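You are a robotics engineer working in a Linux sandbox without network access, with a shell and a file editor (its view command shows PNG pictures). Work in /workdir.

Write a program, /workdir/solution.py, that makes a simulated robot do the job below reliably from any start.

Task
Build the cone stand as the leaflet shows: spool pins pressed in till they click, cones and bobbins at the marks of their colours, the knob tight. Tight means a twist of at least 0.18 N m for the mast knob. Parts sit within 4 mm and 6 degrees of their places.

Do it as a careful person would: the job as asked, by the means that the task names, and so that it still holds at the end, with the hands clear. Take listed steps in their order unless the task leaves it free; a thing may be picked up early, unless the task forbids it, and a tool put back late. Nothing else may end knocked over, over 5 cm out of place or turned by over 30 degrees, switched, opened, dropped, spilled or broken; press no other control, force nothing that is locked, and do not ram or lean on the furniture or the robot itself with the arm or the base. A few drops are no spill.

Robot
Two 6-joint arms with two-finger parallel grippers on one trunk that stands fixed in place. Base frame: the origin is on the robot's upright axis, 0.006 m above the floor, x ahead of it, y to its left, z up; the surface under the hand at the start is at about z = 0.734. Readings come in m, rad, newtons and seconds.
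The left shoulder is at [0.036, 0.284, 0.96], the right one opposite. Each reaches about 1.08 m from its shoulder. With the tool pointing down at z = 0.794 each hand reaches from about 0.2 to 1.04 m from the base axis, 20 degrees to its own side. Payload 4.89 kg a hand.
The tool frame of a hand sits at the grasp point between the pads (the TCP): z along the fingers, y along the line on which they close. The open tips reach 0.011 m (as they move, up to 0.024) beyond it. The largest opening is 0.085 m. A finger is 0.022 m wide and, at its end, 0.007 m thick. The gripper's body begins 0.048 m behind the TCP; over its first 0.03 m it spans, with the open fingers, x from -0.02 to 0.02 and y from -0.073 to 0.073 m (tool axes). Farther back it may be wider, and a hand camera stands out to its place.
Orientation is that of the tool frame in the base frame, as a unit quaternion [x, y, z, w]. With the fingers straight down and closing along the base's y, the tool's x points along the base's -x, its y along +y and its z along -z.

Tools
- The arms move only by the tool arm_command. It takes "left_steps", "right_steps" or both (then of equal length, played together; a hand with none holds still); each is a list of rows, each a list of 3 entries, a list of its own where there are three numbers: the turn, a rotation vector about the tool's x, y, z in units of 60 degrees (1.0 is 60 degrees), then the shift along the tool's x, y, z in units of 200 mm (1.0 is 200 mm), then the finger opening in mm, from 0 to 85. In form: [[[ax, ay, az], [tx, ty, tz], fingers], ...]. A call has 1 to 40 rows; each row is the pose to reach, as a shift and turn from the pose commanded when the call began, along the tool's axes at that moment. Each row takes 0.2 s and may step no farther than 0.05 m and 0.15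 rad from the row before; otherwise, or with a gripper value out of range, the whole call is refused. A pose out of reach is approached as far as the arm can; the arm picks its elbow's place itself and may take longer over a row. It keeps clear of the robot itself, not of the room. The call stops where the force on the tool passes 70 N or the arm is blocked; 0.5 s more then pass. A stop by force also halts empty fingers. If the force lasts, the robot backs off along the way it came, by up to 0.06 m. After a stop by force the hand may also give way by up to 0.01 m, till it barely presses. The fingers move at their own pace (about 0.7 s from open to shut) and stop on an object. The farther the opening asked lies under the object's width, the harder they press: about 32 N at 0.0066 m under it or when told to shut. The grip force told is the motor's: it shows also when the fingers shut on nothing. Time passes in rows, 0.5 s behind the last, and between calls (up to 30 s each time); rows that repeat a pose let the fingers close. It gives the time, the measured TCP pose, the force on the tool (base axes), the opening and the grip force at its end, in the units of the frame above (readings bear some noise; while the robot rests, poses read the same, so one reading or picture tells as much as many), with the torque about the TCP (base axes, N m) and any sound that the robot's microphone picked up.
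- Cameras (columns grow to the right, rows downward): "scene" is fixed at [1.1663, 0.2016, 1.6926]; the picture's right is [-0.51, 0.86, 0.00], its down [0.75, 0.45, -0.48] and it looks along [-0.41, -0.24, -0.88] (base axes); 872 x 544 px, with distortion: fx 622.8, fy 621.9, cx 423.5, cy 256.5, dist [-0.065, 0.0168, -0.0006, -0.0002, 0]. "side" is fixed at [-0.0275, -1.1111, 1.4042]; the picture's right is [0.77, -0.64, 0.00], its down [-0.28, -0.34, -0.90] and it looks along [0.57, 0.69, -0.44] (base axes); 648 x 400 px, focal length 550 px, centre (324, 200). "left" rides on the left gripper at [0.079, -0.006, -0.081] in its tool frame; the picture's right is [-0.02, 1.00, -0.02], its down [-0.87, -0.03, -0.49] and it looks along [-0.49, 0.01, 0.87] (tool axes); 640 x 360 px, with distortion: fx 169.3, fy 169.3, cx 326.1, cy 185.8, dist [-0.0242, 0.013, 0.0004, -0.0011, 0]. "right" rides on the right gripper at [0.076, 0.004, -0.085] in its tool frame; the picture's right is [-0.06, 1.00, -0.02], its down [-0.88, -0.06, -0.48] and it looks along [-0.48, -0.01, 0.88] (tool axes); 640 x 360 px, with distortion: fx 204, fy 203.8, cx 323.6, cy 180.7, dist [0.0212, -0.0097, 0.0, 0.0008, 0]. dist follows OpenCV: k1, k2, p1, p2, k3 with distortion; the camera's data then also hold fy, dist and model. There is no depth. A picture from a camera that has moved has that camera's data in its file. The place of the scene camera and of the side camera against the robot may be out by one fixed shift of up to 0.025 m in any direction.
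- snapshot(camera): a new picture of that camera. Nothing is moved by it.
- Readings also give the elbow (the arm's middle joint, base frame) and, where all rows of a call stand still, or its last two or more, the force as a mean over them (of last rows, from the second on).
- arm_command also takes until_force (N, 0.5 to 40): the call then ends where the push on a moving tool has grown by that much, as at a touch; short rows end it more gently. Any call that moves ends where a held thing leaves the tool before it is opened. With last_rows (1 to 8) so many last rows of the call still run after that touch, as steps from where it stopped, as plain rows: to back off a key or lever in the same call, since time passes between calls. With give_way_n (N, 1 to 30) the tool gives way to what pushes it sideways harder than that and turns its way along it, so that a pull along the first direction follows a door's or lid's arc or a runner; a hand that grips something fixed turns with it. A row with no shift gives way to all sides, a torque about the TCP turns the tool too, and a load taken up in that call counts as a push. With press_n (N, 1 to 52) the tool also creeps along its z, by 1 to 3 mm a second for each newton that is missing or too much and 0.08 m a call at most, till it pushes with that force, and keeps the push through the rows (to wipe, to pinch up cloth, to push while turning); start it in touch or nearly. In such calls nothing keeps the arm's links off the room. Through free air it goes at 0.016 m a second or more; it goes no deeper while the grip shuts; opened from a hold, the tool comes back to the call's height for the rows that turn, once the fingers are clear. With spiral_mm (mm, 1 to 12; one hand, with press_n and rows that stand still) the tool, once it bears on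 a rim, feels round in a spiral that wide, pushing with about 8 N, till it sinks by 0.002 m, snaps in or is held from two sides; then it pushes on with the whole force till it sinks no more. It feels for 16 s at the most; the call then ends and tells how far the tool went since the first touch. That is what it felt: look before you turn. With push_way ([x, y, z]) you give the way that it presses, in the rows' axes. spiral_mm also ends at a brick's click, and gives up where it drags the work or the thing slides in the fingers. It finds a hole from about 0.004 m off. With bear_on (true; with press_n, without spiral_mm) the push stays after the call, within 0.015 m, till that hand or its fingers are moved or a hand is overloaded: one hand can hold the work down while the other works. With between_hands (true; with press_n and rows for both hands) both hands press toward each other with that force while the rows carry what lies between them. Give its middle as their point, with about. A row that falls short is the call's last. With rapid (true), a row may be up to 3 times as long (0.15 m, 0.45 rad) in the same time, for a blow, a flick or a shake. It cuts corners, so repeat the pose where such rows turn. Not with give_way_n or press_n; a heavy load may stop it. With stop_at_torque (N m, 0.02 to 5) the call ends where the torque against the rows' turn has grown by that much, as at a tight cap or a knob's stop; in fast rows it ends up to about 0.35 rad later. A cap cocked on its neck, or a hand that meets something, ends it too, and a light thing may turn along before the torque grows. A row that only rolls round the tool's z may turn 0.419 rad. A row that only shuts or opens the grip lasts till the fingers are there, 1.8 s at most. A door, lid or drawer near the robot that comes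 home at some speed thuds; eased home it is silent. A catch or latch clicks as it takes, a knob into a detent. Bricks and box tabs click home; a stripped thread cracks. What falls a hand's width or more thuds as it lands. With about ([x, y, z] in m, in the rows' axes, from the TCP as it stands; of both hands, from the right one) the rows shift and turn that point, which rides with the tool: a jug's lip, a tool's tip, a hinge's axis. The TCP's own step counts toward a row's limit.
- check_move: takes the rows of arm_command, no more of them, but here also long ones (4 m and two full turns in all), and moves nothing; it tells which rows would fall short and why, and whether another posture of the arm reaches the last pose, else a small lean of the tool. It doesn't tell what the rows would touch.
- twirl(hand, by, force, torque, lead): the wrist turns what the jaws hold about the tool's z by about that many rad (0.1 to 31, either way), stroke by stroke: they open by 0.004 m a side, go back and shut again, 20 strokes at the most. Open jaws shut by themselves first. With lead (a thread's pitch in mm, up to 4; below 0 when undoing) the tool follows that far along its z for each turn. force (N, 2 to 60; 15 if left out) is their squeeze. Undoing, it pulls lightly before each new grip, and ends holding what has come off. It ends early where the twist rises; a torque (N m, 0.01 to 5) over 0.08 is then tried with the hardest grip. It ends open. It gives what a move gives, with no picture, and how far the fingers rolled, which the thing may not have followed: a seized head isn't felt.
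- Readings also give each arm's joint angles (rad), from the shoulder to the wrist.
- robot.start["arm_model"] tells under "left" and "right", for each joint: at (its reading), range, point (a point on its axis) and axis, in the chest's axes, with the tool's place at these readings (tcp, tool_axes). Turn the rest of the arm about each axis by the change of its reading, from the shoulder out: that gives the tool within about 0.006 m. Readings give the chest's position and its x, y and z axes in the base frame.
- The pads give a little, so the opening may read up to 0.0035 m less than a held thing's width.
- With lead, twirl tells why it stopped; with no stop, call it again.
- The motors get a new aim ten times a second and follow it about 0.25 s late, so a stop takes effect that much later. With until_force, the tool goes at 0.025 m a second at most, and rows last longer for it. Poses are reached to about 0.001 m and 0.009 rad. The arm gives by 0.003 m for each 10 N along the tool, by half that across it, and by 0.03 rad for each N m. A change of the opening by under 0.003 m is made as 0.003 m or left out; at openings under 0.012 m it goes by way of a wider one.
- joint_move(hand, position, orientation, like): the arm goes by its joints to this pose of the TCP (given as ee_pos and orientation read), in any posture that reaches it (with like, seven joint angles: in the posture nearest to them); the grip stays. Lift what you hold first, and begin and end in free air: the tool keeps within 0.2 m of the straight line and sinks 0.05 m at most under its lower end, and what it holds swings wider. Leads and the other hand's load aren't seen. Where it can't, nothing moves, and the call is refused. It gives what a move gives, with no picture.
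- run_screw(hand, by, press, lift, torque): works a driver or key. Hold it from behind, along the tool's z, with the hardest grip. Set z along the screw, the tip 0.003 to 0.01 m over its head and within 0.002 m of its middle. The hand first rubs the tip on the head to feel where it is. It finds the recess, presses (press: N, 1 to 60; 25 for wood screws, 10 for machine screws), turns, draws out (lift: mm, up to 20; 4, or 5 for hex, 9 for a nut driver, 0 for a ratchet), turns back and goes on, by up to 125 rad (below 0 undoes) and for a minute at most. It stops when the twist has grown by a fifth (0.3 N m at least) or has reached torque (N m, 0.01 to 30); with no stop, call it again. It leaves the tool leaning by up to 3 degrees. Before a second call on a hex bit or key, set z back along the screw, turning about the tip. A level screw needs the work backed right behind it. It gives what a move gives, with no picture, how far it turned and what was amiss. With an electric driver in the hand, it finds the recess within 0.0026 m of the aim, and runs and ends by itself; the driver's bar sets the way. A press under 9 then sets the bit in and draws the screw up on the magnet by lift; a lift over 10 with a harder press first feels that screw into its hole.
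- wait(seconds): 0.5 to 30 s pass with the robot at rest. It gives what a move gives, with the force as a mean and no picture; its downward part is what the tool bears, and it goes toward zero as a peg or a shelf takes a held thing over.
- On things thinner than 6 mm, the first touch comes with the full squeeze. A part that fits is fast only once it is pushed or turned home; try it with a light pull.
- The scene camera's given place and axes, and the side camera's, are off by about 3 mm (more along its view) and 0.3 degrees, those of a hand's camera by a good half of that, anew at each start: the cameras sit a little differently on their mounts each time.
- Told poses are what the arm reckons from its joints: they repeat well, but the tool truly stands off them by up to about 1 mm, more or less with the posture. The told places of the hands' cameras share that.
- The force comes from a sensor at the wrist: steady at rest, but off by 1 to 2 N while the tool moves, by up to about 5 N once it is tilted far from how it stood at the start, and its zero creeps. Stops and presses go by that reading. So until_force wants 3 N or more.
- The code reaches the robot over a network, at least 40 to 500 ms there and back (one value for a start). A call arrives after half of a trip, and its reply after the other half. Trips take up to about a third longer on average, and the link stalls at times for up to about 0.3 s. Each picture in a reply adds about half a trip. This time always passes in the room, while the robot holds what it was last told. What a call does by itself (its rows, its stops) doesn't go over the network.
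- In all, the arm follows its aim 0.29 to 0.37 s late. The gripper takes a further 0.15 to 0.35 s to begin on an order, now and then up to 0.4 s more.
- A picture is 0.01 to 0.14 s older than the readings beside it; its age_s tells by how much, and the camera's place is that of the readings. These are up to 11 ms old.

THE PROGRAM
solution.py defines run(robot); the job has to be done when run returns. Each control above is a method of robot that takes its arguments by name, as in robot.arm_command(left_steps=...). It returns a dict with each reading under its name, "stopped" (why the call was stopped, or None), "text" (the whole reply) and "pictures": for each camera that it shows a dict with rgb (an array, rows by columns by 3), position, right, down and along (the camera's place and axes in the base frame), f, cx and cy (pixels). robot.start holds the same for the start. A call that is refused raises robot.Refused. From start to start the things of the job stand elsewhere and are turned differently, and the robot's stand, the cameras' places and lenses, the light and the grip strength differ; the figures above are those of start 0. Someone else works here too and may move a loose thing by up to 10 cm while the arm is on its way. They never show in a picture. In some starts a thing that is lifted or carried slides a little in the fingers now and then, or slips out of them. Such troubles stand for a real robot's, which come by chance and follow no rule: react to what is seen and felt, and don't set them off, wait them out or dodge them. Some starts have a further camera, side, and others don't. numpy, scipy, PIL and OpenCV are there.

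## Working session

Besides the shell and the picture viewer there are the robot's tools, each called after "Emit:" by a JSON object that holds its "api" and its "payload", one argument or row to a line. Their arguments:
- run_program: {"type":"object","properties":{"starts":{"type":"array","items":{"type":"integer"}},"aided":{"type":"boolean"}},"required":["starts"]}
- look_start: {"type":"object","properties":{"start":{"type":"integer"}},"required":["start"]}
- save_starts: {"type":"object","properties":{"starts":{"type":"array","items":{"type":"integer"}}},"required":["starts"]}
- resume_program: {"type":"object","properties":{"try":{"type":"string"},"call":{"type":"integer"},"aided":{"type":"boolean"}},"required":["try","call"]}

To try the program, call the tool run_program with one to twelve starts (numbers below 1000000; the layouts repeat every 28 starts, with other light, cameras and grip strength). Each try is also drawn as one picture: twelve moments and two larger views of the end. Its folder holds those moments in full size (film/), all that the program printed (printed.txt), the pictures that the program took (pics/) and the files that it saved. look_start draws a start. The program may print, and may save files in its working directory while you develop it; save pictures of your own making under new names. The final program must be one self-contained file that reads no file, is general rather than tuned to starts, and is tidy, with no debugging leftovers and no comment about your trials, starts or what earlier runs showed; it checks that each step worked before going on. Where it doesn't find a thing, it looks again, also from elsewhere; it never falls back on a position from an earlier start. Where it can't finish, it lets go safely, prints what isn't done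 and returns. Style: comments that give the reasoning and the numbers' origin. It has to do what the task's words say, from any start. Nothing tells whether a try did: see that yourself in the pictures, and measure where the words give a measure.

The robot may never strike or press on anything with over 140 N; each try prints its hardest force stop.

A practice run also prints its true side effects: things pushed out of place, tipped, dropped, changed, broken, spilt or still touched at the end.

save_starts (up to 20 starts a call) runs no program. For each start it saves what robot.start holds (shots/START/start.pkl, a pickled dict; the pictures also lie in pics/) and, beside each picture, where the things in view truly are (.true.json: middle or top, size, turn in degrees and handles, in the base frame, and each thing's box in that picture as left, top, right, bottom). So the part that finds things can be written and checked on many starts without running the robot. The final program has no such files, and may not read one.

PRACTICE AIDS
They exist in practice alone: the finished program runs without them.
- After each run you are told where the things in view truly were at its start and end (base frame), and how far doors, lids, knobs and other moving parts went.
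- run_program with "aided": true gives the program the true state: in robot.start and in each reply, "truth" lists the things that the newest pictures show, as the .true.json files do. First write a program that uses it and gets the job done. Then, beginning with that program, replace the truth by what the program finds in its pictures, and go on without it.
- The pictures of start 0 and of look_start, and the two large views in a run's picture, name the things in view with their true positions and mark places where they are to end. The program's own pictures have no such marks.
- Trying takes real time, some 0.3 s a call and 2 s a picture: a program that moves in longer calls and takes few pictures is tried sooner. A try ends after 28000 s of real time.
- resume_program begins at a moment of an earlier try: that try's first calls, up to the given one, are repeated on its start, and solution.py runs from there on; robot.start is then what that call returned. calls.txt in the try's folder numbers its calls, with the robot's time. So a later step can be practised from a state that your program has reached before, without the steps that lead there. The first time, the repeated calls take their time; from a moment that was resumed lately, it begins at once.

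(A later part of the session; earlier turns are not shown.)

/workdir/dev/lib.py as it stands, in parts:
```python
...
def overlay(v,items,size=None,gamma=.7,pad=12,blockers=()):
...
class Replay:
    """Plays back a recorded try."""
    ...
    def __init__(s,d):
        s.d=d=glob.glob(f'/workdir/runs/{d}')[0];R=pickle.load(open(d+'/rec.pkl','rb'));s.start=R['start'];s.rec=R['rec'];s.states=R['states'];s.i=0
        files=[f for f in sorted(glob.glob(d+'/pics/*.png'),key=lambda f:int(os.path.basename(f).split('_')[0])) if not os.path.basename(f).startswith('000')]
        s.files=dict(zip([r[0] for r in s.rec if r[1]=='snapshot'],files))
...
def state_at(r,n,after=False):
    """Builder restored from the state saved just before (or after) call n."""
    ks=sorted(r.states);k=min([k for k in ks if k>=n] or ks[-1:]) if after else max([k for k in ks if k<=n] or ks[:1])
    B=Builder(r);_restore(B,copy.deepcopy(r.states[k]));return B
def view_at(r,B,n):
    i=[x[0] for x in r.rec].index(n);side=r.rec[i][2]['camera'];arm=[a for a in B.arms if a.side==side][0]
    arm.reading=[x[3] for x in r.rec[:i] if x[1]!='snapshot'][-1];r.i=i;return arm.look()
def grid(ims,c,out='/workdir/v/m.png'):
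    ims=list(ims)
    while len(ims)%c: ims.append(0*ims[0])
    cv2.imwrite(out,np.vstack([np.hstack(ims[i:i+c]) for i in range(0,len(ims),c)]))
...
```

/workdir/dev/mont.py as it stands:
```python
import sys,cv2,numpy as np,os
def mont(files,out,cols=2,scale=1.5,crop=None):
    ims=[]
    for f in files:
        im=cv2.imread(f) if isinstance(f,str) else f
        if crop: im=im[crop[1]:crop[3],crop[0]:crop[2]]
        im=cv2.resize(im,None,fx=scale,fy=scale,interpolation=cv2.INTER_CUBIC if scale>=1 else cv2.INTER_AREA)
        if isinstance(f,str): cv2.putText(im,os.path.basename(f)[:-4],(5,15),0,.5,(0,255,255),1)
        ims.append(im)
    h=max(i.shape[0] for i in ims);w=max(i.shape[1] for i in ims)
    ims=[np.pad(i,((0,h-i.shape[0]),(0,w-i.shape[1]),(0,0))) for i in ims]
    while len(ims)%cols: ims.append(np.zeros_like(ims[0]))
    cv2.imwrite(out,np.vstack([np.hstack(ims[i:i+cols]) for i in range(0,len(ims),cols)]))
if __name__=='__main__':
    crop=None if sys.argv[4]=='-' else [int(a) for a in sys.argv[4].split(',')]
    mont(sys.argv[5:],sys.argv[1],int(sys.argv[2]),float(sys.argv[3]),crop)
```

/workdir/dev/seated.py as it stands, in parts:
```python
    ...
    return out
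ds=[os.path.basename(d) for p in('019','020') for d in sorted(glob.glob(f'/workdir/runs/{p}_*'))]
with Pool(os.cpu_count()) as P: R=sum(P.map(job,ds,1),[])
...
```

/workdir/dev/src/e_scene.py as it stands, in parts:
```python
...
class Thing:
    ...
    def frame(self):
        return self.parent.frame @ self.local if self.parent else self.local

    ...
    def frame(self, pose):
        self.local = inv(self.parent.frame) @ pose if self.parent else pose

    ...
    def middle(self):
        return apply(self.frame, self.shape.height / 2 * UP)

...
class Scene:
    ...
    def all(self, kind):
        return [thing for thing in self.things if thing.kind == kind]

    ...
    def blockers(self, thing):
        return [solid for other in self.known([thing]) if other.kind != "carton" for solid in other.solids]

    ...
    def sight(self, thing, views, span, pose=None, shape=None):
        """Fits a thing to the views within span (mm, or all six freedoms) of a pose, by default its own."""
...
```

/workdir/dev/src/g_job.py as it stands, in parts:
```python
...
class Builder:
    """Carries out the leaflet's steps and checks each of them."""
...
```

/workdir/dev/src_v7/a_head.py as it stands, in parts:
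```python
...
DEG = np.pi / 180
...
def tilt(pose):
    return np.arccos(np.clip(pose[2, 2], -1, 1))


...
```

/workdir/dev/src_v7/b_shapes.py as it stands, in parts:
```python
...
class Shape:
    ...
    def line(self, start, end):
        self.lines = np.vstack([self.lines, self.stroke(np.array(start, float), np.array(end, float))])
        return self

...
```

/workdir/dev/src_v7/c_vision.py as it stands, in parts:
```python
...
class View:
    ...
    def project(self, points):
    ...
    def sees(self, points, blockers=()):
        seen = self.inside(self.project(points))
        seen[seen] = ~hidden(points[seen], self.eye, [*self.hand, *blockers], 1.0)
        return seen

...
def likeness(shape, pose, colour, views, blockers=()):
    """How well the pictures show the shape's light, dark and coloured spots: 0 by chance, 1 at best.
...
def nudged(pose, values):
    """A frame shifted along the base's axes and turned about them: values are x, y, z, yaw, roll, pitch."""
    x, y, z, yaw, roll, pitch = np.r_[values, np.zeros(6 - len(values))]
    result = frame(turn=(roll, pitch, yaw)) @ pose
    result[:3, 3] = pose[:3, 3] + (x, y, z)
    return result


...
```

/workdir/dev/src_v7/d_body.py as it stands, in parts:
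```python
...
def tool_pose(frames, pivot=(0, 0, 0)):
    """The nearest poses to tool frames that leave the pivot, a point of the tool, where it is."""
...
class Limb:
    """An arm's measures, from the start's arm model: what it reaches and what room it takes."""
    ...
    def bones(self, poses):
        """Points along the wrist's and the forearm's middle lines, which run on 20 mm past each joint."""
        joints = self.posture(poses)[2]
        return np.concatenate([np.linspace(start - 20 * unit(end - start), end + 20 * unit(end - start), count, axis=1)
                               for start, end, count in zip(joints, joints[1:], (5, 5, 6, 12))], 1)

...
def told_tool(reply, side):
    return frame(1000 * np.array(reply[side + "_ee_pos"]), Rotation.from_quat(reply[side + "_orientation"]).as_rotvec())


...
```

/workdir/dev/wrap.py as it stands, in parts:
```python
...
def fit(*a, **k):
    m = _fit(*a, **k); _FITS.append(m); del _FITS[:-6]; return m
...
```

View /workdir/runs/022_start191/film.png

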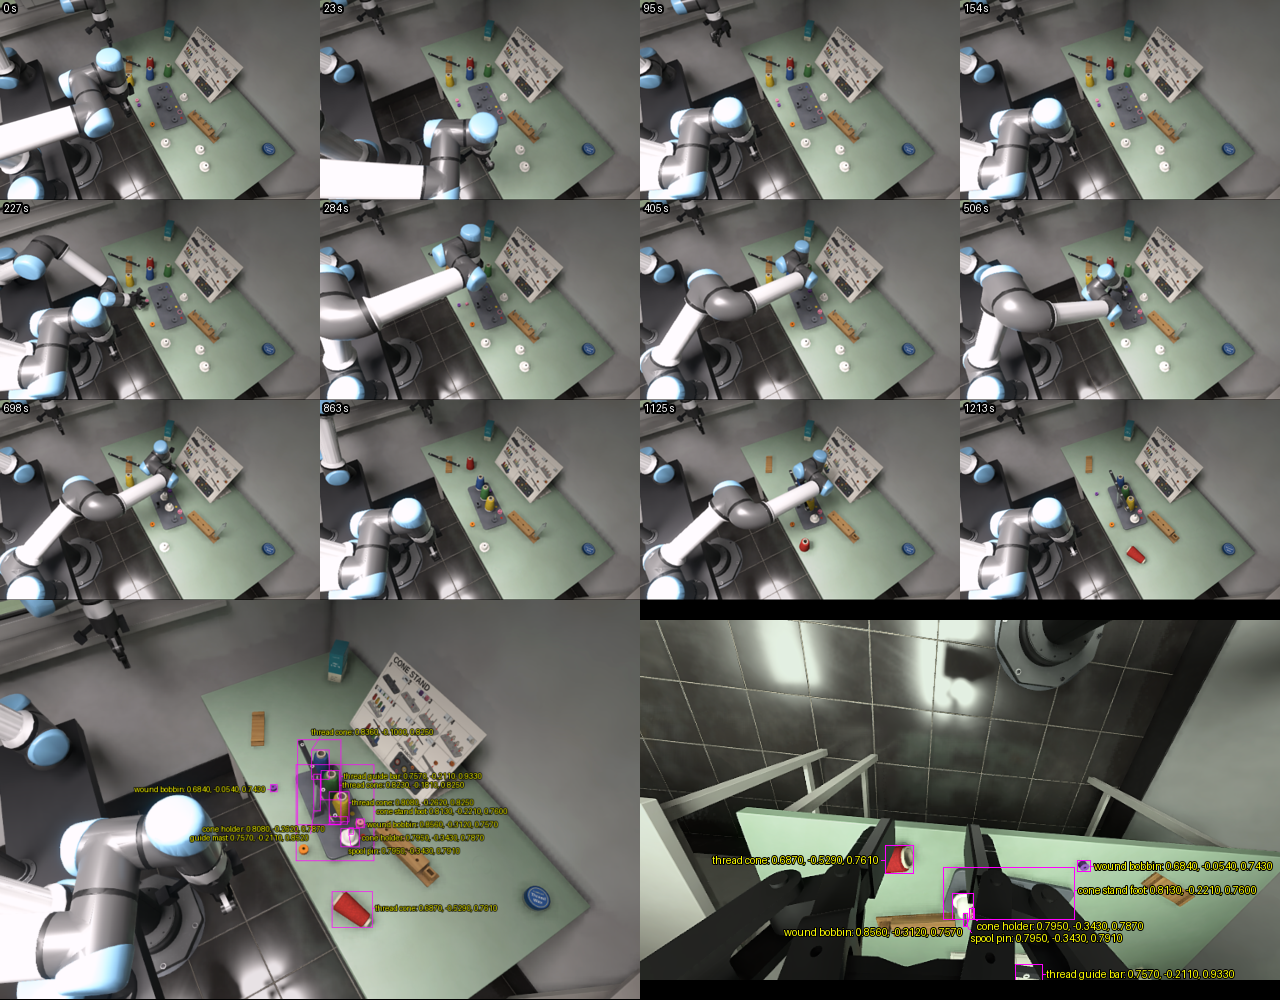

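```bash
cd /workdir && dev/sec 022_start189 255 705 190 | grep -v -e '] grip' -e confirm -e picked -e THREAD| tail -34; python - <<'E' 2>&1 | grep -v Deprec
exec(open('/workdir/dev/lib.py').read())
r=Replay('022_start189')
k=[x[0] for x in r.rec if 'passed its limit' in (x[3]['stopped'] or '')][0]
for n,name,kw,o in r.rec[k-4:k+6]:
    if name!='snapshot': print(n,[(k,len(v)) if 'steps' in k else (k,v) for k,v in kw.items()],tool_pose(told_tool(o,'left'))/[1,1,1,DEG,DEG],o['left_force'],o['left_joint angles'],o['left_gripper_width'],(o['stopped'] or '')[:18])
E
```

```text
[588 1450s] things holder LOST;
[614 1508s] things holder [-321.3 -357.6 -20.2] tilt 0;
[614 1508s] MOVE right holder cost 2.1 yaw -88 lean -47 grip [-9. 0. 38.] -> pin [ 939. -109. 761.]
[617 1546s] MISSED holder
[617 1546s] SETBACK the holder is not where it was
[640 1592s] things holder [-451.8 -390.7 -20.2] tilt 0;
[640 1592s] MOVE right holder cost 2.1 yaw -89 lean -47 grip [-8. 0. 34.] -> pin [ 939. -109. 761.]
[643 1609s] MISSED holder
[643 1609s] SETBACK the holder is not where it was
[666 1656s] things holder LOST;
[692 1708s] things holder [-253.2 489.3 9.8] tilt 0;
[692 1708s] MOVE left holder cost 1.9 yaw 88 lean -47 grip [-10. 0. 43.] -> pin [ 939. -109. 761.]
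[694 1747s] SETBACK the left arm was stopped: stopped in row 21 (left hand): the force on the tool passed its limit at 119 N (the readings are from after the stop); the commanded pose is now
[694 1747s] MOVE left holder cost 1.9 yaw 88 lean -47 grip [-10. 0. 43.] -> pin [ 939. -109. 761.]
[695 1750s] SETBACK the left arm was stopped: stopped in row 9 (left hand): the force on the tool passed its limit at 172 N (the readings are from after the stop); the commanded pose is now 
[695 1750s] MOVE left holder cost 1.9 yaw 88 lean -47 grip [-10. 0. 43.] -> pin [ 939. -109. 761.]
[696 1754s] SETBACK the left arm was stopped: stopped in row 8 (left hand): the arm was blocked; the commanded pose is now the measured one
[696 1754s] MOVE left holder cost 1.9 yaw 88 lean -47 grip [-10. 0. 43.] -> pin [ 939. -109. 761.]
[697 1757s] SETBACK the left arm was stopped: stopped in row 8 (left hand): the force on the tool passed its limit at 116 N (the readings are from after the stop); the commanded pose is now 
[697 1757s] MOVE left holder cost 1.9 yaw 88 lean -47 grip [-10. 0. 43.] -> pin [ 939. -109. 761.]
[698 1760s] SETBACK the left arm was stopped: stopped in row 7 (left hand): the force on the tool passed its limit at 128 N (the readings are from after the stop); the commanded pose is now 
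[698 1760s] MOVE left holder cost 1.9 yaw 88 lean -47 grip [-10. 0. 43.] -> pin [ 939. -109. 761.]
[699 1764s] SETBACK the left arm was stopped: stopped in row 8 (left hand): the force on the tool passed its limit at 116 N (the readings are from after the stop); the commanded pose is now 
[699 1764s] MOVE left holder cost 1.9 yaw 88 lean -47 grip [-10. 0. 43.] -> pin [ 939. -109. 761.]
[700 1767s] SETBACK the left arm was stopped: stopped in row 9 (left hand): the force on the tool passed its limit at 106 N (the readings are from after the stop); the commanded pose is now 
[700 1767s] MOVE left holder cost 1.9 yaw 88 lean -47 grip [-10. 0. 43.] -> pin [ 939. -109. 761.]
[701 1771s] SETBACK the left arm was stopped: stopped in row 9 (left hand): the arm was blocked (forearm on something outside); the commanded pose is now the measured one
[701 1771s] MOVE left holder cost 1.9 yaw 88 lean -47 grip [-10. 0. 43.] -> pin [ 939. -109. 761.]
[702 1774s] SETBACK the left arm was stopped: stopped in row 9 (left hand): the force on the tool passed its limit at 125 N (the readings are from after the stop); the commanded pose is now 
[702 1774s] MOVE left holder cost 1.9 yaw 88 lean -47 grip [-10. 0. 43.] -> pin [ 939. -109. 761.]
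[703 1779s] SETBACK the left arm was stopped: stopped in row 11 (left hand): the force on the tool passed its limit at 77 N (the readings are from after the stop); the commanded pose is now 
[703 1779s] SETBACK the left arm was stopped: stopped in row 11 (left hand): the force on the tool passed its limit at 77 N (the readings are from after the stop); the commanded pose is now 
[704 1780s] SETBACK the left arm was stopped: stopped in row 2 (left hand): the arm was blocked (hand on something outside); the commanded pose is now the measured one
[705 1785s] END real 1940 rss 502
691 [('right_steps', 8)] [ 420.2   420.4  1040.1    -0.11   -0.11] [-0.4, -0.6, -0.5] [-0.382, -0.361, 0.0, 2.124, 1.763, 1.571, -0.384] 0.0848 
693 [('right_steps', 12)] [ 420.3   420.3  1040.1    -0.11   -0.11] [0.4, 0.0, -0.3] [-0.382, -0.36, 0.0, 2.124, 1.763, 1.571, -0.384] 0.0848 
694 [('left_steps', 22)] [562.8  463.2  935.4   87.7  -46.78] [-0.6, -0.2, 1.2] [-0.651, 0.298, 0.0, 1.838, 1.539, 0.972, 0.689] 0.0448 stopped in row 21 
695 [('left_steps', 9)] [568.2  469.7  901.3   87.85 -40.01] [1.4, -2.5, -2.2] [-0.628, 0.307, 0.0, 1.901, 1.74, 1.031, 0.768] 0.0448 stopped in row 9 (
696 [('left_steps', 10)] [561.8  459.   939.9   86.95 -48.96] [0.1, 0.2, 0.5] [-0.653, 0.305, 0.0, 1.822, 1.489, 0.956, 0.654] 0.0448 stopped in row 8 (
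697 [('left_steps', 10)] [563.3  463.3  934.7   87.64 -46.78] [-0.5, -0.5, -0.3] [-0.649, 0.3, 0.0, 1.836, 1.539, 0.974, 0.691] 0.0448 stopped in row 8 (
698 [('left_steps', 9)] [562.   462.1  936.2   87.81 -45.95] [-0.3, -1.4, 0.8] [-0.648, 0.291, 0.0, 1.843, 1.557, 0.979, 0.703] 0.0448 stopped in row 7 (
699 [('left_steps', 9)] [568.2  463.3  908.    87.57 -42.98] [3.2, -10.0, -3.2] [-0.634, 0.325, 0.0, 1.876, 1.679, 0.998, 0.728] 0.0448 stopped in row 8 (
700 [('left_steps', 11)] [562.6  475.4  927.1   88.63 -41.41] [-1.1, -1.9, 1.8] [-0.649, 0.284, 0.0, 1.859, 1.637, 1.028, 0.756] 0.0448 stopped in row 9 (
```

```bash
cd /workdir && export OMP_NUM_THREADS=1; cat dev/topview.py; sed -n 84,150p dev/src/d_body.py; python - <<'E' 2>&1 | grep -v Deprec
exec(open('/workdir/dev/lib.py').read())
f=sorted(glob.glob('/workdir/runs/022_start189/film/*'))[-1]
r=Replay('022_start189');ns=sorted(r.files)
a=cv2.resize(cv2.imread(f),(576,360))
grid([np.hstack([a,cv2.imread(r.files[ns[0]]),cv2.imread(r.files[ns[-12]])])],1)
B=state_at(r,999);A=B.arms[0]
for n in range(694,705):
    o=r.rec[n-1][3];b=A.bones(tool_pose(told_tool(o,'left'))[None])[0];print(n,b[b[:,1].argmax()])
E
```

```text
def topview(S,t,size=420,span=300):
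    rel=Relief(S);h=rel.tops([o for o in S.things if o is not t and o.local is not None])-S.table;m=rel.tops([t])-S.table
    im=cv2.applyColorMap(np.clip(np.sqrt(np.maximum(h,0))*17,0,255).astype(np.uint8),cv2.COLORMAP_BONE);im[m>0.5]=(0,0,255)
    i,j=rel.cells(t.frame[:3,3]);cv2.circle(im,(int(j),int(i)),3,(0,255,255),-1)
    i,j=rel.cells(t.middle);k=span//2;im=im[i-k:i+k,j-k:j+k][::-1,::-1]
    return cv2.resize(im,(size,size),interpolation=cv2.INTER_AREA)

class Limb:
    """An arm's measures, from the start's arm model: what it reaches and what room it takes."""

    # The links' housings lie within this distance of the lines between the joints.
    GIRTH = 52

    def __init__(self, start, side):
        model = start["arm_model"][side]
        joints, axes = 1000 * np.array(model["point"]), np.array(model["axis"])
        self.side = side
        self.shoulder = 1000 * np.array(start["chest position"]) + joints[0]
        self.upper = norm(np.cross(joints[3] - joints[1], axes[1]))
        self.fore = norm(joints[4] - joints[3])
        self.offset = (joints[5] - joints[0]) @ axes[1]
        self.wrist = abs((joints[6] - joints[5]) @ axes[5])
        self.tool = abs((1000 * np.array(model["tcp"]) - joints[5]) @ axes[6])
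        self.roll_limit = model["range"][6][1]
        self.mount = inv(told_tool(start, side)) @ told_camera(start["pictures"][side])
        housing = apply(self.mount, np.vstack([oblong(15, 15, 0), oblong(15, 15, -26)]))
        bracket = np.vstack([housing[4:], oblong(5, 15, -115, (35, 0)), oblong(5, 15, -142, (35, 0))])
        plug = np.vstack([oblong(14, 20, z, (-44, 0)) for z in (-130, -85)])
        self.fittings = skin([Solid(housing), Solid(bracket), Solid(plug)], 9)

    @lru_cache(maxsize=None)
    def hand_points(self, opening, shut_to):
        """Points on the pads, as long as they get while shutting, and points on the rest of the hand."""
        solids = finger_solids(opening, tip_length(shut_to))
        return skin(solids[:2], 5), np.vstack([skin(solids[2:], 9), self.fittings])

    def posture(self, poses):
        """For each pose: the reach to spare in mm, the last joint's angle, and the joints from the hand up."""
        axes = tool_axes(poses)
        hand = poses[:, :3] - self.tool * axes[..., 2]
        out = hand - self.shoulder
        swing = np.arctan2(out[:, 1], out[:, 0]) - np.arcsin(np.clip(self.offset / norm(out[:, :2], axis=1), -1, 1))
        across = np.c_[-np.sin(swing), np.cos(swing), 0 * swing]
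        ahead = unit(np.cross(axes[..., 2], across))
        wrist = hand - self.wrist * ahead
        span = wrist - self.offset * across - self.shoulder
        length = norm(span, axis=1, keepdims=True)
        along = (length ** 2 + self.upper ** 2 - self.fore ** 2) / (2 * length)
        rise = np.sqrt(np.maximum(self.upper ** 2 - along ** 2, 0))
        elbow = self.shoulder + (along * span + rise * np.cross(span, across)) / length
        roll = np.arctan2((ahead * axes[..., 1]).sum(1), -(ahead * axes[..., 0]).sum(1))
        joints = [hand + 90 * axes[..., 2], hand, wrist, self.shoulder + span, elbow]
        return self.upper + self.fore - length[:, 0], roll, joints

    def reaches(self, poses, spare=10):
        """Also rules out fingers that point along the elbow's axis, where the wrist locks, or back at the forearm."""
        left, roll, (fingers, hand, wrist, cuff, _) = self.posture(poses)
        sideways = (unit(fingers - hand) * unit(wrist - cuff)).sum(1)
        return (left > spare) & (abs(roll) < self.roll_limit - 0.06) & (abs(sideways) < 0.88) & (unit(wrist - hand)[:, 2] < 0.8)

    def bones(self, poses):
        """Points along the wrist's and the forearm's middle lines, which run on 20 mm past each joint."""
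        joints = self.posture(poses)[2]
        return np.concatenate([np.linspace(start - 20 * unit(end - start), end + 20 * unit(end - start), count, axis=1)
                               for start, end, count in zip(joints, joints[1:], (5, 5, 6, 12))], 1)

    def unwound(self, poses):
        """The same poses with the yaw on the turn that the last joint can take."""
        out = poses[..., :3] - self.tool * tool_axes(poses)[..., 2] - self.shoulder
        swing = np.arctan2(out[..., 1], out[..., 0]) - self.offset / norm(out[..., :2], axis=-1)
        poses = poses.copy()
        poses[..., 3] = swing + wrap(poses[..., 3] - swing)
        return poses
694 [ 410.74  711.86 1157.31]
695 [ 411.89  698.16 1132.59]
696 [ 414.34  715.12 1158.57]
697 [ 411.49  712.07 1156.63]
698 [ 409.06  708.4  1159.27]
699 [ 414.69  701.97 1135.21]
700 [ 403.54  705.25 1156.81]
701 [ 412.95  717.35 1162.05]
702 [ 408.43  699.56 1146.23]
703 [ 414.84  699.82 1133.44]
704 [ 416.64  703.51 1137.48]
```

View /workdir/v/m.png

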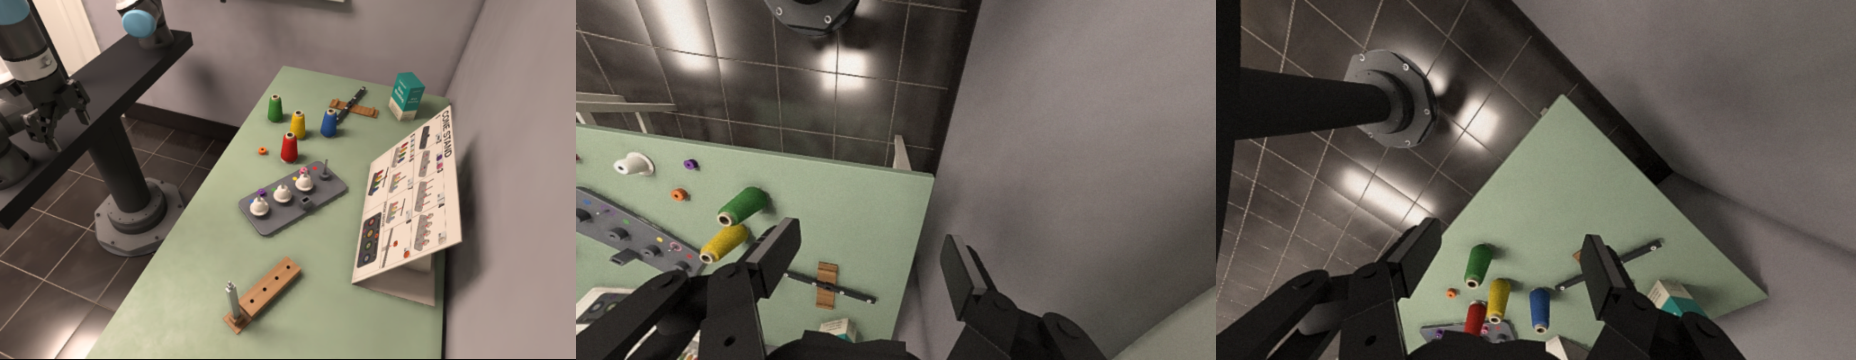

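```bash
cd /workdir && export OMP_NUM_THREADS=1; cat > /tmp/a.py <<'E'
import warnings;warnings.simplefilter('ignore')
exec(open('/workdir/dev/lib.py').read())
seen={};ims=[]
for d in [os.path.basename(d) for p in('022','020','019','018','016','017','015','014') for d in sorted(glob.glob(f'/workdir/runs/{p}_*')) if os.path.exists(d+'/rec.pkl')]:
    lay=int(d.split('start')[1])%28;r=Replay(d);A=Limb(r.start,'left');Bm=Limb(r.start,'right')
    P=np.array([tool_pose(told_tool(x[3],'left')) for x in r.rec if x[1]!='snapshot']);b=A.bones(P).reshape(-1,3)
    P=np.array([tool_pose(told_tool(x[3],'right')) for x in r.rec if x[1]!='snapshot']);c=Bm.bones(P).reshape(-1,3)
    seen.setdefault(lay,[]).append('%s L%s R%.0f X%.0f'%(d[-3:],b[b[:,1].argmax()].round().astype(int),c[:,1].min(),max(b[:,0].max(),c[:,0].max())))
    if len(seen[lay])>1: continue
    B=Builder(r);v=view_at(r,B,min(r.files))
    g=np.dstack([*np.meshgrid(np.arange(-100,700,4.),np.arange(1500,540,-4.),indexing='ij'),np.zeros((200,240))])[::-1]
    im=cv2.remap(v.rgb[:,:,::-1],v.project(g).astype(np.float32),None,cv2.INTER_LINEAR);im=np.ascontiguousarray((255*(im/255)**.6).astype(np.uint8))
    for y in range(600,1500,100): cv2.line(im,((1500-y)//4,0),((1500-y)//4,8 if y!=800 else 200),(0,0,255),1)
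    cv2.putText(im,f'{lay} {d[-3:]}',(3,28),0,.6,(0,255,255),2);ims.append((lay,im))
for k in sorted(seen): print(k,*seen[k][:2])
grid([i for k,i in sorted(ims,key=lambda e:e[0])],7)
E
python /tmp/a.py
```

```text
0 168 L[ 738  538 1261] R-703 X932
1 169 L[ 776  567 1025] R-655 X967 113 L[ 801  541 1261] R-659 X971
2 170 L[ 627  699 1050] R-656 X942
3 171 L[ 555  583 1030] R-656 X993 115 L[ 722  631 1155] R-1089 X948
4 172 L[ 738  538 1262] R-655 X927
5 173 L[ 786  569 1015] R-656 X963 117 L[ 787  568 1016] R-698 X972
6 174 L[ 739  538 1262] R-703 X993
7 175 L[ 758  579 1069] R-658 X952 119 L[ 758  579 1070] R-907 X953
8 176 L[ 740  539 1263] R-686 X974 120 L[ 741  538 1264] R-735 X973
9 177 L[ 739  539 1261] R-656 X962 121 L[ 739  538 1262] R-655 X961
10 178 L[ 739  538 1262] R-656 X955 122 L[ 739  539 1262] R-656 X954
11 179 L[ 738  538 1262] R-759 X963 123 L[ 739  539 1263] R-759 X963
12 180 L[ 740  539 1262] R-755 X972 124 L[ 739  539 1262] R-806 X973
13 181 L[ 739  539 1262] R-758 X951 125 L[ 740  538 1263] R-759 X959
14 182 L[ 738  539 1262] R-707 X972 126 L[ 739  539 1262] R-707 X969
15 183 L[ 739  538 1262] R-690 X951 127 L[ 739  538 1262] R-690 X951
16 184 L[ 788  567 1084] R-656 X956 128 L[ 787  567 1052] R-656 X956
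17 185 L[ 739  538 1262] R-656 X960 129 L[ 738  539 1263] R-656 X960
18 186 L[ 739  538 1263] R-656 X977 158 L[ 738  538 1263] R-656 X985
19 187 L[ 739  539 1262] R-697 X985 159 L[ 738  538 1262] R-692 X979
20 188 L[ 380  585 1208] R-705 X965 160 L[ 738  539 1262] R-705 X985
21 189 L[ 413  717 1162] R-888 X973 161 L[ 739  538 1262] R-673 X978
22 190 L[559 566 975] R-737 X960 162 L[ 738  538 1262] R-736 X958
23 191 L[ 740  538 1262] R-781 X946 163 L[ 739  538 1263] R-743 X945
24 164 L[ 739  538 1263] R-657 X962 136 L[ 614  597 1199] R-669 X960
25 165 L[ 739  539 1263] R-656 X974 137 L[ 739  539 1262] R-655 X981
26 166 L[ 756  684 1025] R-656 X999 166 L[ 800  539 1264] R-659 X940
27 167 L[ 739  538 1263] R-656 X972 t83 L[ 739  538 1262] R-656 X955
```

View /workdir/v/m.png

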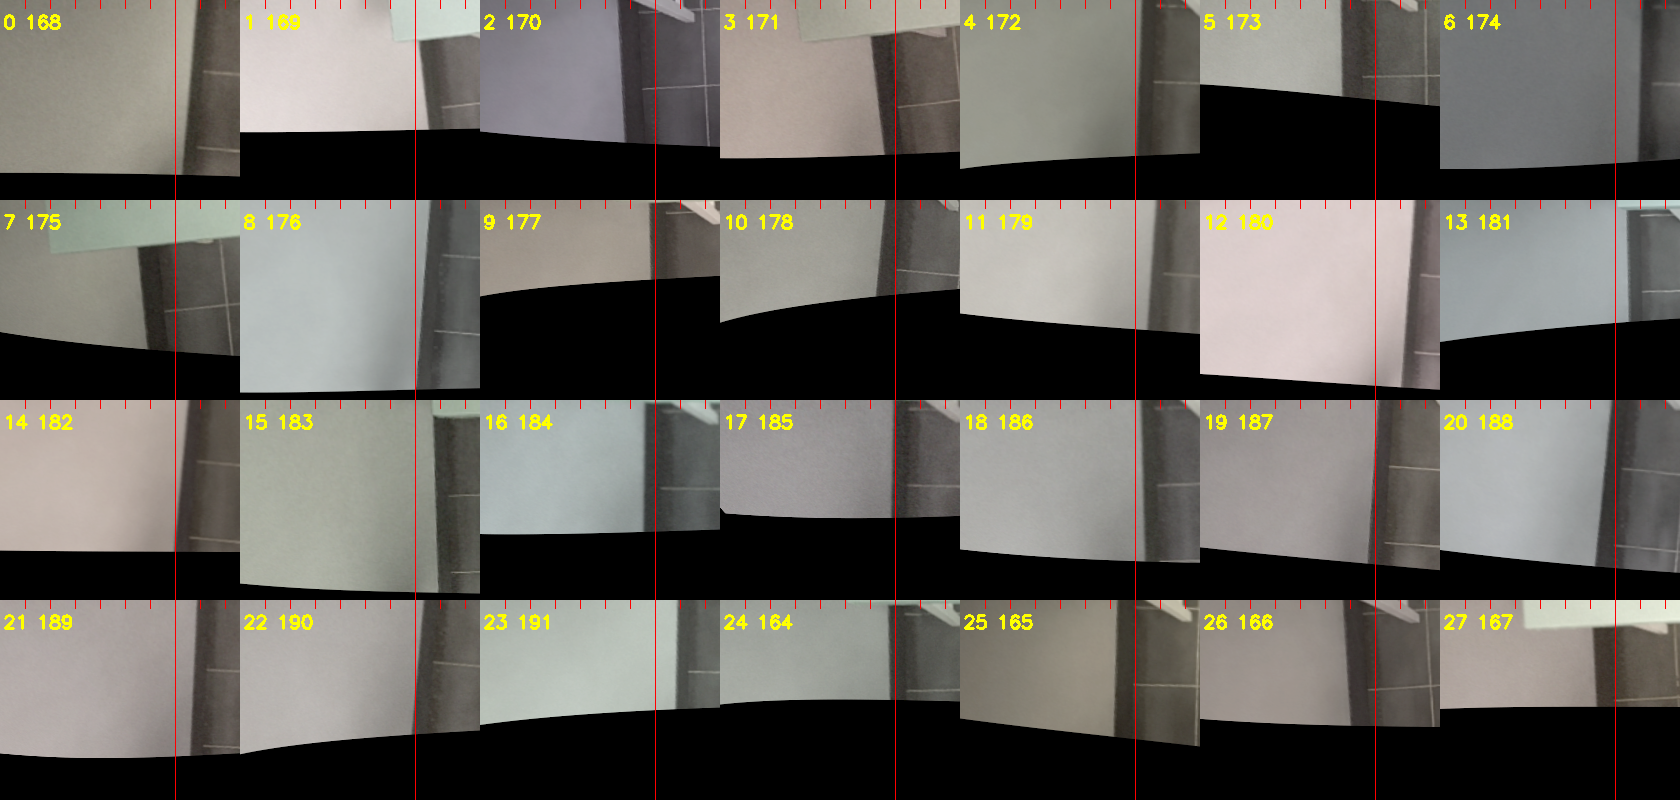

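```bash
cd /workdir; dev/sec 022_start188 45 700 130 | grep -v -e '] grip' -e MISSED | grep -v -E 'SOUND|(MOVE \w+|confirm|THREAD) pin|w [78]\.' | cut -c1-125 | head -70
```

```text
[51 123s] CAL table 745.1 scale 1.0271 (array([-0.82, -0.06, -3.06]), array([-0.07, -1.16, 3.31]), array([ 0.65, -0.34, 0.37]
[51 123s] things foot [-0.4 -0.5 -0.3] tilt 0; leaflet [981. -62. 745.]; rack [ 823. -415. 745.]; mast [ 0.1 -0.7 -0. ] tilt 
[51 123s] things bar [-0.4 -0.6 -0.1] tilt 0; cradle [808. 336. 745.]; holder [-0.4 0.2 -0.9] tilt 0; holder [ 0.2 -0.4 -0.9]
[51 123s] MISCHIEF purple bobbin cost 1.3 lean 42 [660. -94. 756.]
[58 172s] picked w 21.7 of 21.2 merit 0.94 ERR [ -0. 0. -35.7] tilt 1
[62 184s] THREAD bobbin calls 1 gap -0.0
[86 232s] things purple bobbin [ 2.3 1.3 -4.7] tilt 90;
[86 232s] MISCHIEF pink bobbin cost 1.2 lean -50 [687. 27. 756.]
[93 258s] picked w 21.3 of 21.2 merit 0.97 ERR [ -0.1 -0.9 -35.7] tilt 0
[96 266s] THREAD bobbin calls 1 gap 1.6
[121 315s] things pink bobbin [-0. 0.3 -0.3] tilt 90;
[126 338s] picked w 21.7 of 21.2 merit 0.97 ERR [ 0.1 1.5 -44.3] tilt 90
[130 350s] THREAD bobbin calls 1 gap 8.2
[133 353s] SETBACK the pink bobbin is not to be seen in its seat
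[156 404s] things pink bobbin [-0.5 -0.1 -0.3] tilt 0;
[164 430s] picked w 21.3 of 21.2 merit 0.94 ERR [ -0.9 -0.1 -34.3] tilt 0
[167 440s] THREAD bobbin calls 1 gap 0.2
[170 443s] MOVE left purple bobbin cost 0.0 yaw -30 lean 0 grip [ 0. 0. 26.] -> foot [ 728. -147. 759.]
[176 456s] SETBACK the fingers shut to 12 mm on the purple bobbin, not to 21
[198 500s] things purple bobbin [-0.1 0. -0.3] tilt 90;
[198 500s] MOVE left purple bobbin cost 1.2 yaw -121 lean -48 grip [-15. 0. 21.] -> foot [ 728. -147. 759.]
[205 525s] picked w 21.7 of 21.2 merit 0.66 ERR [ -0.5 -0.1 -44.3] tilt 90
[209 538s] THREAD bobbin calls 1 gap 4.0
[212 541s] confirm purple bobbin m0.78 sh0.57 [-0.16 -0.32 -0.38] t0.0 ERR [ 0.9 0.3 -0.4] tilt 0
[238 599s] things holder [ 0.3 -0.4 -0.8] tilt 0;
[307 788s] things holder LOST;
[333 844s] things holder [ 10.4 -10. 2.6] tilt 0;
[341 893s] SETBACK the holder is not where it was
[365 945s] things holder [-1.3 -2.8 7.6] tilt 0;
[367 962s] SETBACK the holder is not where it was
[392 1016s] things holder LOST;
[418 1075s] things holder [-28.1 778.1 8.4] tilt 0;
[427 1128s] MOVE left holder cost 1.6 yaw -96 lean -58 grip [-7. 0. 35.] -> pin [840. 28. 776.]
[432 1145s] SETBACK the holder is not where it was
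[455 1191s] things holder LOST;
[481 1248s] things holder LOST;
[481 1248s] SETBACK the holder is not to be seen
[503 1321s] things holder LOST;
[529 1377s] things holder [-7.1 -6.2 7.6] tilt 0;
[529 1377s] MOVE right holder cost 0.1 yaw -15 lean 6 grip [-1. 0. 33.] -> pin [840. 28. 776.]
[534 1419s] picked w 34.0 of 34.5 merit 0.98 ERR [ 0.7 0. -50.8] tilt 0
[537 1431s] THREAD holder calls 1 gap 0.2
[540 1435s] confirm holder m0.77 sh0.89 [-0.17 -0.33 0.8 ] t0.0 ERR [-0.1 0.7 -0.1] tilt 0
[540 1435s] MOVE right holder cost 0.0 yaw -15 lean -0 grip [ 0. 0. 32.] -> pin [ 766. -201. 776.]
[546 1452s] picked w 34.8 of 34.5 merit 0.95 ERR [ 0.1 0.1 -50.9] tilt 0
[550 1467s] THREAD holder calls 1 gap -0.1
[553 1470s] confirm holder m0.92 sh0.87 [-0.07 -0.11 2.24] t0.1 ERR [-0.5 -0.1 -0.1] tilt 0
[553 1470s] MOVE right holder cost 0.0 yaw -0 lean 0 grip [ 0. 0. 32.] -> pin [ 791. -125. 776.]
[558 1483s] picked w 34.4 of 34.5 merit 0.97 ERR [ -0.1 0.5 -51.9] tilt 0
[560 1487s] SETBACK the holder is not where it was
[584 1539s] things holder [-4.3 -6.3 7.6] tilt 0;
[586 1554s] SETBACK the holder is not where it was
[610 1606s] things holder [-0.4 -0.7 -0.9] tilt 0;
[612 1620s] SETBACK the holder is not where it was
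[636 1672s] things holder [-1.9 2.1 7.6] tilt 0;
[638 1687s] SETBACK the holder is not where it was
[662 1740s] things holder [-3.4 -7.4 7.6] tilt 0;
[664 1754s] SETBACK the holder is not where it was
[688 1806s] things holder [-3.4 12. 2.6] tilt 0;
[690 1822s] SETBACK the holder is not where it was
```

```bash
cd /workdir && export OMP_NUM_THREADS=1; grep MISSED runs/022_start188/log.txt | cut -c1-200 | head -8; cat > /tmp/a.py <<'E'
import warnings;warnings.simplefilter('ignore')
exec(open('/workdir/dev/lib.py').read())
r=Replay('022_start188');ns=sorted(r.files);ims=[]
for n in [ns[6],341]+[k for k in ns if k>341][:3]+[586]:
    im=cv2.imread(r.files[n]);cv2.putText(im,str(n),(5,20),0,.7,(0,0,255),2);ims.append(im)
grid(ims,3)
E
python /tmp/a.py; grep -n -A12 'def holder_shape' dev/src/b_shapes.py
```

```text
[212 541s]   refresh foo 78/83/0.6 lea 67/78/2.2 rac 95/60/0.4 hol 90/44/0.4 hol 27/100/0.2 bob 77/59/0.6 bob 87/56/0.4 foot ERR [-0.4 -0.5 -0.3] tilt 0 MISSED holder
[283 738s]   refresh foo 85/65/0.5 lea 89/72/1.5 pin 46/79/0.4 pin 41/82/0.6 con 94/84/0.9 con 106/38/0.6 con 106/28/0.5 con 86/100/0.9 bar 69/32/0.3 cra 65/62/0.8 hol 18/62/0.8 kno 100/100/0.2 bob 10
[341 893s]   refresh foo 85/77/0.8 lea 83/38/1.1 rac 113/55/0.8 pin 63/74/0.4 pin 47/75/0.1 pin 53/80/1.3 con 75/100/0.9 con 78/74/0.4 hol 83/20/0.3 hol -2/100/0.4 kno 88/100/0.7 bob 105/64/0.6 bob 92
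[367 962s]   refresh foo 85/77/0.5 lea 81/38/0.9 rac 112/54/0.7 pin 65/74/0.5 pin 38/75/0.1 pin 50/80/1.2 con 76/100/0.7 con 80/74/0.4 hol 0/100/0.7 kno 89/100/0.4 bob 104/62/0.2 bob 92/56/0.7 foot ER
[432 1145s]   refresh bar 89/42/0.7 hol 25/100/1.2 foot ERR [-0.4 -0.5 -0.3] tilt 0 MISSED holder
[560 1487s]   refresh foo 91/44/0.6 lea 101/51/1.0 rac 102/82/0.3 pin 71/37/0.6 con 104/26/0.7 con 97/29/0.4 hol 99/88/0.4 hol 0/100/0.6 kno 95/100/0.4 bob 101/63/0.6 bob 83/56/0.7 foot ERR [-0.4 -0.5
[586 1554s]   refresh foo 92/44/0.6 lea 102/51/1.0 rac 101/82/0.4 pin 74/37/0.6 con 109/22/0.6 con 97/30/0.2 hol 99/88/0.4 hol 0/100/0.3 kno 94/100/0.2 bob 99/63/0.6 bob 85/56/0.7 foot ERR [-0.4 -0.5 
[612 1620s]   refresh foo 91/45/0.3 lea 102/51/0.8 rac 101/83/0.1 pin 64/37/0.6 pin 20/23/0.8 con 108/23/0.5 con 97/30/0.3 hol 96/89/0.4 hol 15/100/0.5 kno 94/100/0.1 bob 100/65/0.6 bob 87/56/0.6 foot
168:def holder_shape(scale):
169-    holder = Shape(scale).drum((26, 0), (26, 4)).drum((17.5, 4), (14.8, 32)).drum((14.8, 32), (12, 35))
170-    for z in (0, 35):
171-        holder.ring(4.4, z).mark(circle(9, z), tone=1).mark(circle(1.5, z, count=6), tone=-1)
172-    return holder.ring(26, 4).ring(17.5, 4).ring(12.5, 35).ring(25.3, 0)
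173-
174-
175-def cone_shape(scale):
176-    cone = Shape(scale).drum((22, 0), (21, 10)).drum((28.2, 10), (20.7, 88)).drum((14, 88), (13, 100))
177-    cone.ring(28.2, 10).ring(20.7, 88).ring(13, 100).ring(9.3, 100)
178-    return cone.mark(circle(22.6, 70), circle(18, 88), paint=1)
179-
180-
```

View /workdir/v/m.png

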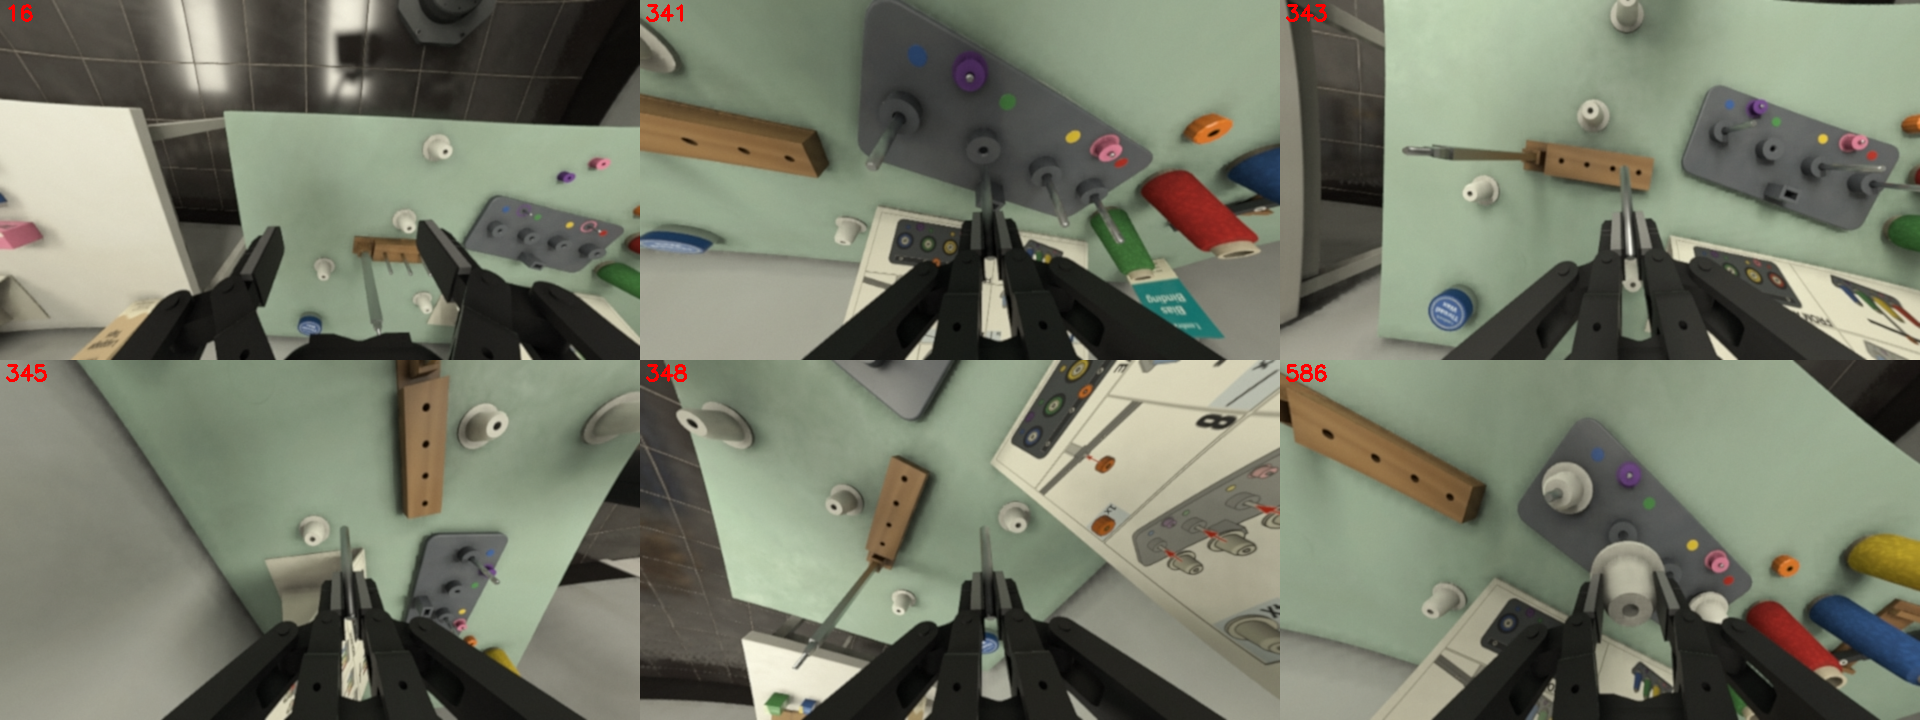

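```bash
cd /workdir && export OMP_NUM_THREADS=1; cat > /tmp/a.py <<'E'
import warnings;warnings.simplefilter('ignore')
exec(open('/workdir/dev/lib.py').read())
r=Replay('022_start188');ns=sorted(r.files);ims=[];B=state_at(r,0);S=B.scene
H=[t for t in S.all('holder')];h=max(H,key=lambda t:t.middle[0])
for kk in [ns[:12],[212],[283],[k for k in ns if 283<k<=307],[k for k in ns if 307<k<=333],[341],[k for k in ns if 341<k<=365],[586],[612],[k for k in ns if 612<k<=636]]:
    V=[view_at(r,B,k) for k in kk];b=S.blockers(h);x=S.sight(h,V,3 if len(kk)>1 else .7);m=fit(h.shape,lambda v,_:nudged(x.frame,v),(.01,.01),V,b,0)
    print(kk[0],len(kk),'merit %.2f share %.2f score %.2f alike %.2f'%(x.merit,x.share,m.score,likeness(h.shape,x.frame,None,V,b)),(x.frame-h.frame)[:3,3])
    if len(kk)==1 or kk[0]<300:
        for v in V[-3:] if kk[0]<10 else V[:3]: ims.append(overlay(v,[(h.shape,x.frame)],(240,240),pad=8,blockers=b))
for n in (333,365,584):
    B2=state_at(r,n,True);h2=B2.scene.things[S.things.index(h)];print(n,tilt(h2.frame)/DEG,h2.middle,h2.alarms)
grid(ims,6)
E
python /tmp/a.py
```

```text
3 12 merit 0.44 share 4.01 score 0.34 alike 0.25 [ 0.13 -0.12  0.  ]
212 1 merit 0.10 share 0.00 score 0.00 alike 0.25 [0. 0. 0.]
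283 1 merit 0.18 share 0.63 score 0.08 alike 0.25 [ 0.33 -0.67 -0.  ]
286 10 merit 0.44 share 5.14 score 0.34 alike 0.25 [ 1.34 -0.17  0.  ]
310 12 merit 0.21 share 5.14 score 0.11 alike 0.25 [-2.31 -2.08 -0.  ]
341 1 merit 0.10 share 0.00 score 0.00 alike 0.25 [0. 0. 0.]
343 10 merit 0.43 share 2.98 score 0.33 alike 0.25 [ 0.43 -0.44  0.  ]
586 1 merit 0.10 share 0.00 score 0.00 alike 0.25 [0. 0. 0.]
612 1 merit 0.10 share 0.00 score 0.00 alike 0.25 [0. 0. 0.]
614 10 merit 0.45 share 2.50 score 0.35 alike 0.25 [-0.81 -1.68  0.  ]
333 135.89626897084267 [1024.4  -339.96  766.58] 0
365 88.10374485808076 [552.86 424.14 772.38] 0
584 21.454461644508896 [1006.85 -336.25  771.58] 0
```

View /workdir/v/m.png

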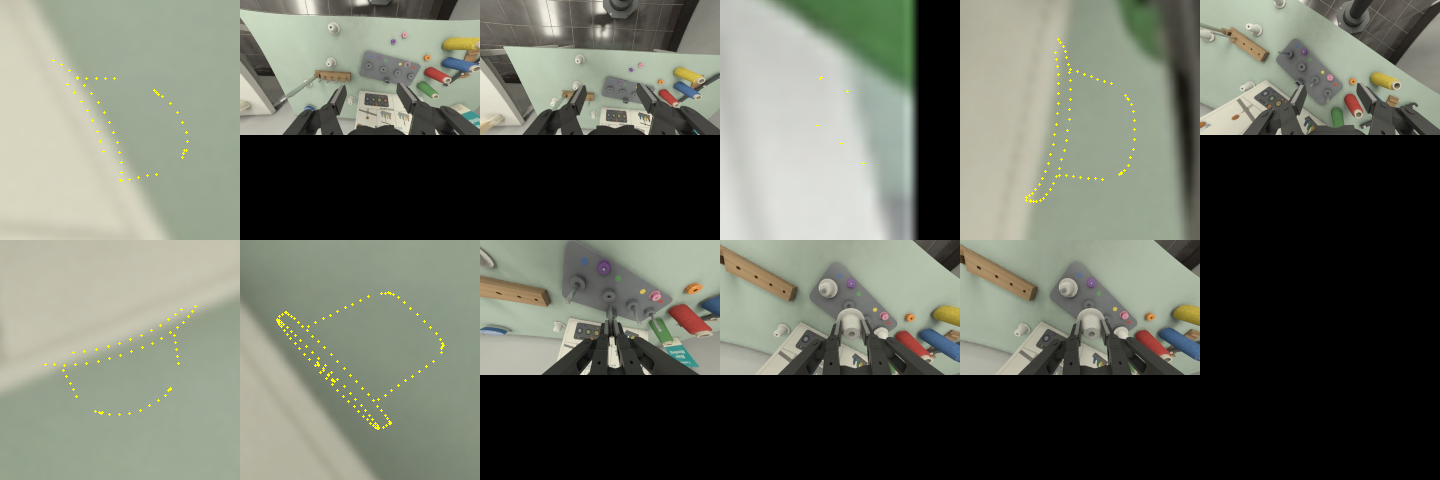

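```bash
cd /workdir && export OMP_NUM_THREADS=1; grep -m1 'things bar' runs/022_start188/log.txt | cut -c1-330; cat > /tmp/a.py <<'E'
import warnings;warnings.simplefilter('ignore')
exec(open('/workdir/dev/lib.py').read())
r=Replay('022_start188');ns=sorted(r.files);ims=[];B=state_at(r,0);S=B.scene
H=[t for t in S.all('holder')];h=max(H,key=lambda t:t.middle[0]);h.frame=frame((1014,-330,S.table))
for kk in [ns[:12],ns[:22],[k for k in ns if 307<k<=333],[341],[k for k in ns if 341<k<=365],[586],[612],[k for k in ns if 612<k<=636]]:
    V=[view_at(r,B,k) for k in kk];b=S.blockers(h);x=S.sight(h,V,3 if len(kk)>1 else .7);m=fit(h.shape,lambda v,_:nudged(x.frame,v),(.01,.01),V,b,0)
    print(kk[0],len(kk),'merit %.2f share %.2f score %.2f alike %.3f'%(x.merit,x.share,m.score,likeness(h.shape,x.frame,None,V,b)),(x.frame-h.frame)[:3,3])
    if len(kk)==1 or len(kk)==22:
        for v in [v for v in V if v.sees(h.middle[None],b)[0]][:9]: ims.append(overlay(v,[(h.shape,x.frame)],(240,240),pad=20,blockers=b))
V=[view_at(r,B,k) for k in ns[:22]]
for t in H: print(t.middle,likeness(t.shape,t.frame,None,V,S.blockers(t)))
grid(ims,6)
E
python /tmp/a.py
```

```text
[51 123s] things bar [-0.4 -0.6 -0.1] tilt 0; cradle [808. 336. 745.]; holder [-0.4  0.2 -0.9] tilt 0; holder [ 0.2 -0.4 -0.9] tilt 0; holder [-0.2 -0.1 -0.9] tilt 0; holder [ 59.6 504.3   8.4] tilt 0; knob [745. 107. 745.]; purple bobbin [ 0.2 -0.2 -0.7] tilt 0; pink bobbin [-0.5 -0.7 -0.7] tilt 0; cpu 130
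3 12 merit 0.65 share 6.10 score 0.56 alike 0.233 [ 0.34 -0.21  0.04]
3 22 merit 0.67 share 8.97 score 0.56 alike 0.285 [ 0.22 -0.36  0.06]
310 12 merit 0.76 share 5.46 score 0.60 alike 0.401 [ 0.28 -0.06  0.01]
341 1 merit 0.61 share 1.00 score 0.55 alike 0.150 [ 0.98 -0.18  0.04]
343 10 merit 0.79 share 4.06 score 0.60 alike 0.458 [ 0.28 -0.28  0.01]
586 1 merit 0.90 share 1.00 score 0.70 alike 0.522 [ 0.46 -0.24  0.02]
612 1 merit 0.87 share 1.00 score 0.67 alike 0.495 [ 0.37 -0.41  0.02]
614 10 merit 0.80 share 5.77 score 0.60 alike 0.518 [ 0.3  -0.29  0.02]
[ 580.65 -353.83  763.11] 0.6855613556605406
[ 743.15 -404.45  763.13] 0.5507763388692342
[ 875.83 -598.11  763.11] 0.4178884424922239
[1014.   -330.    763.07] 0.2813106777453885
```

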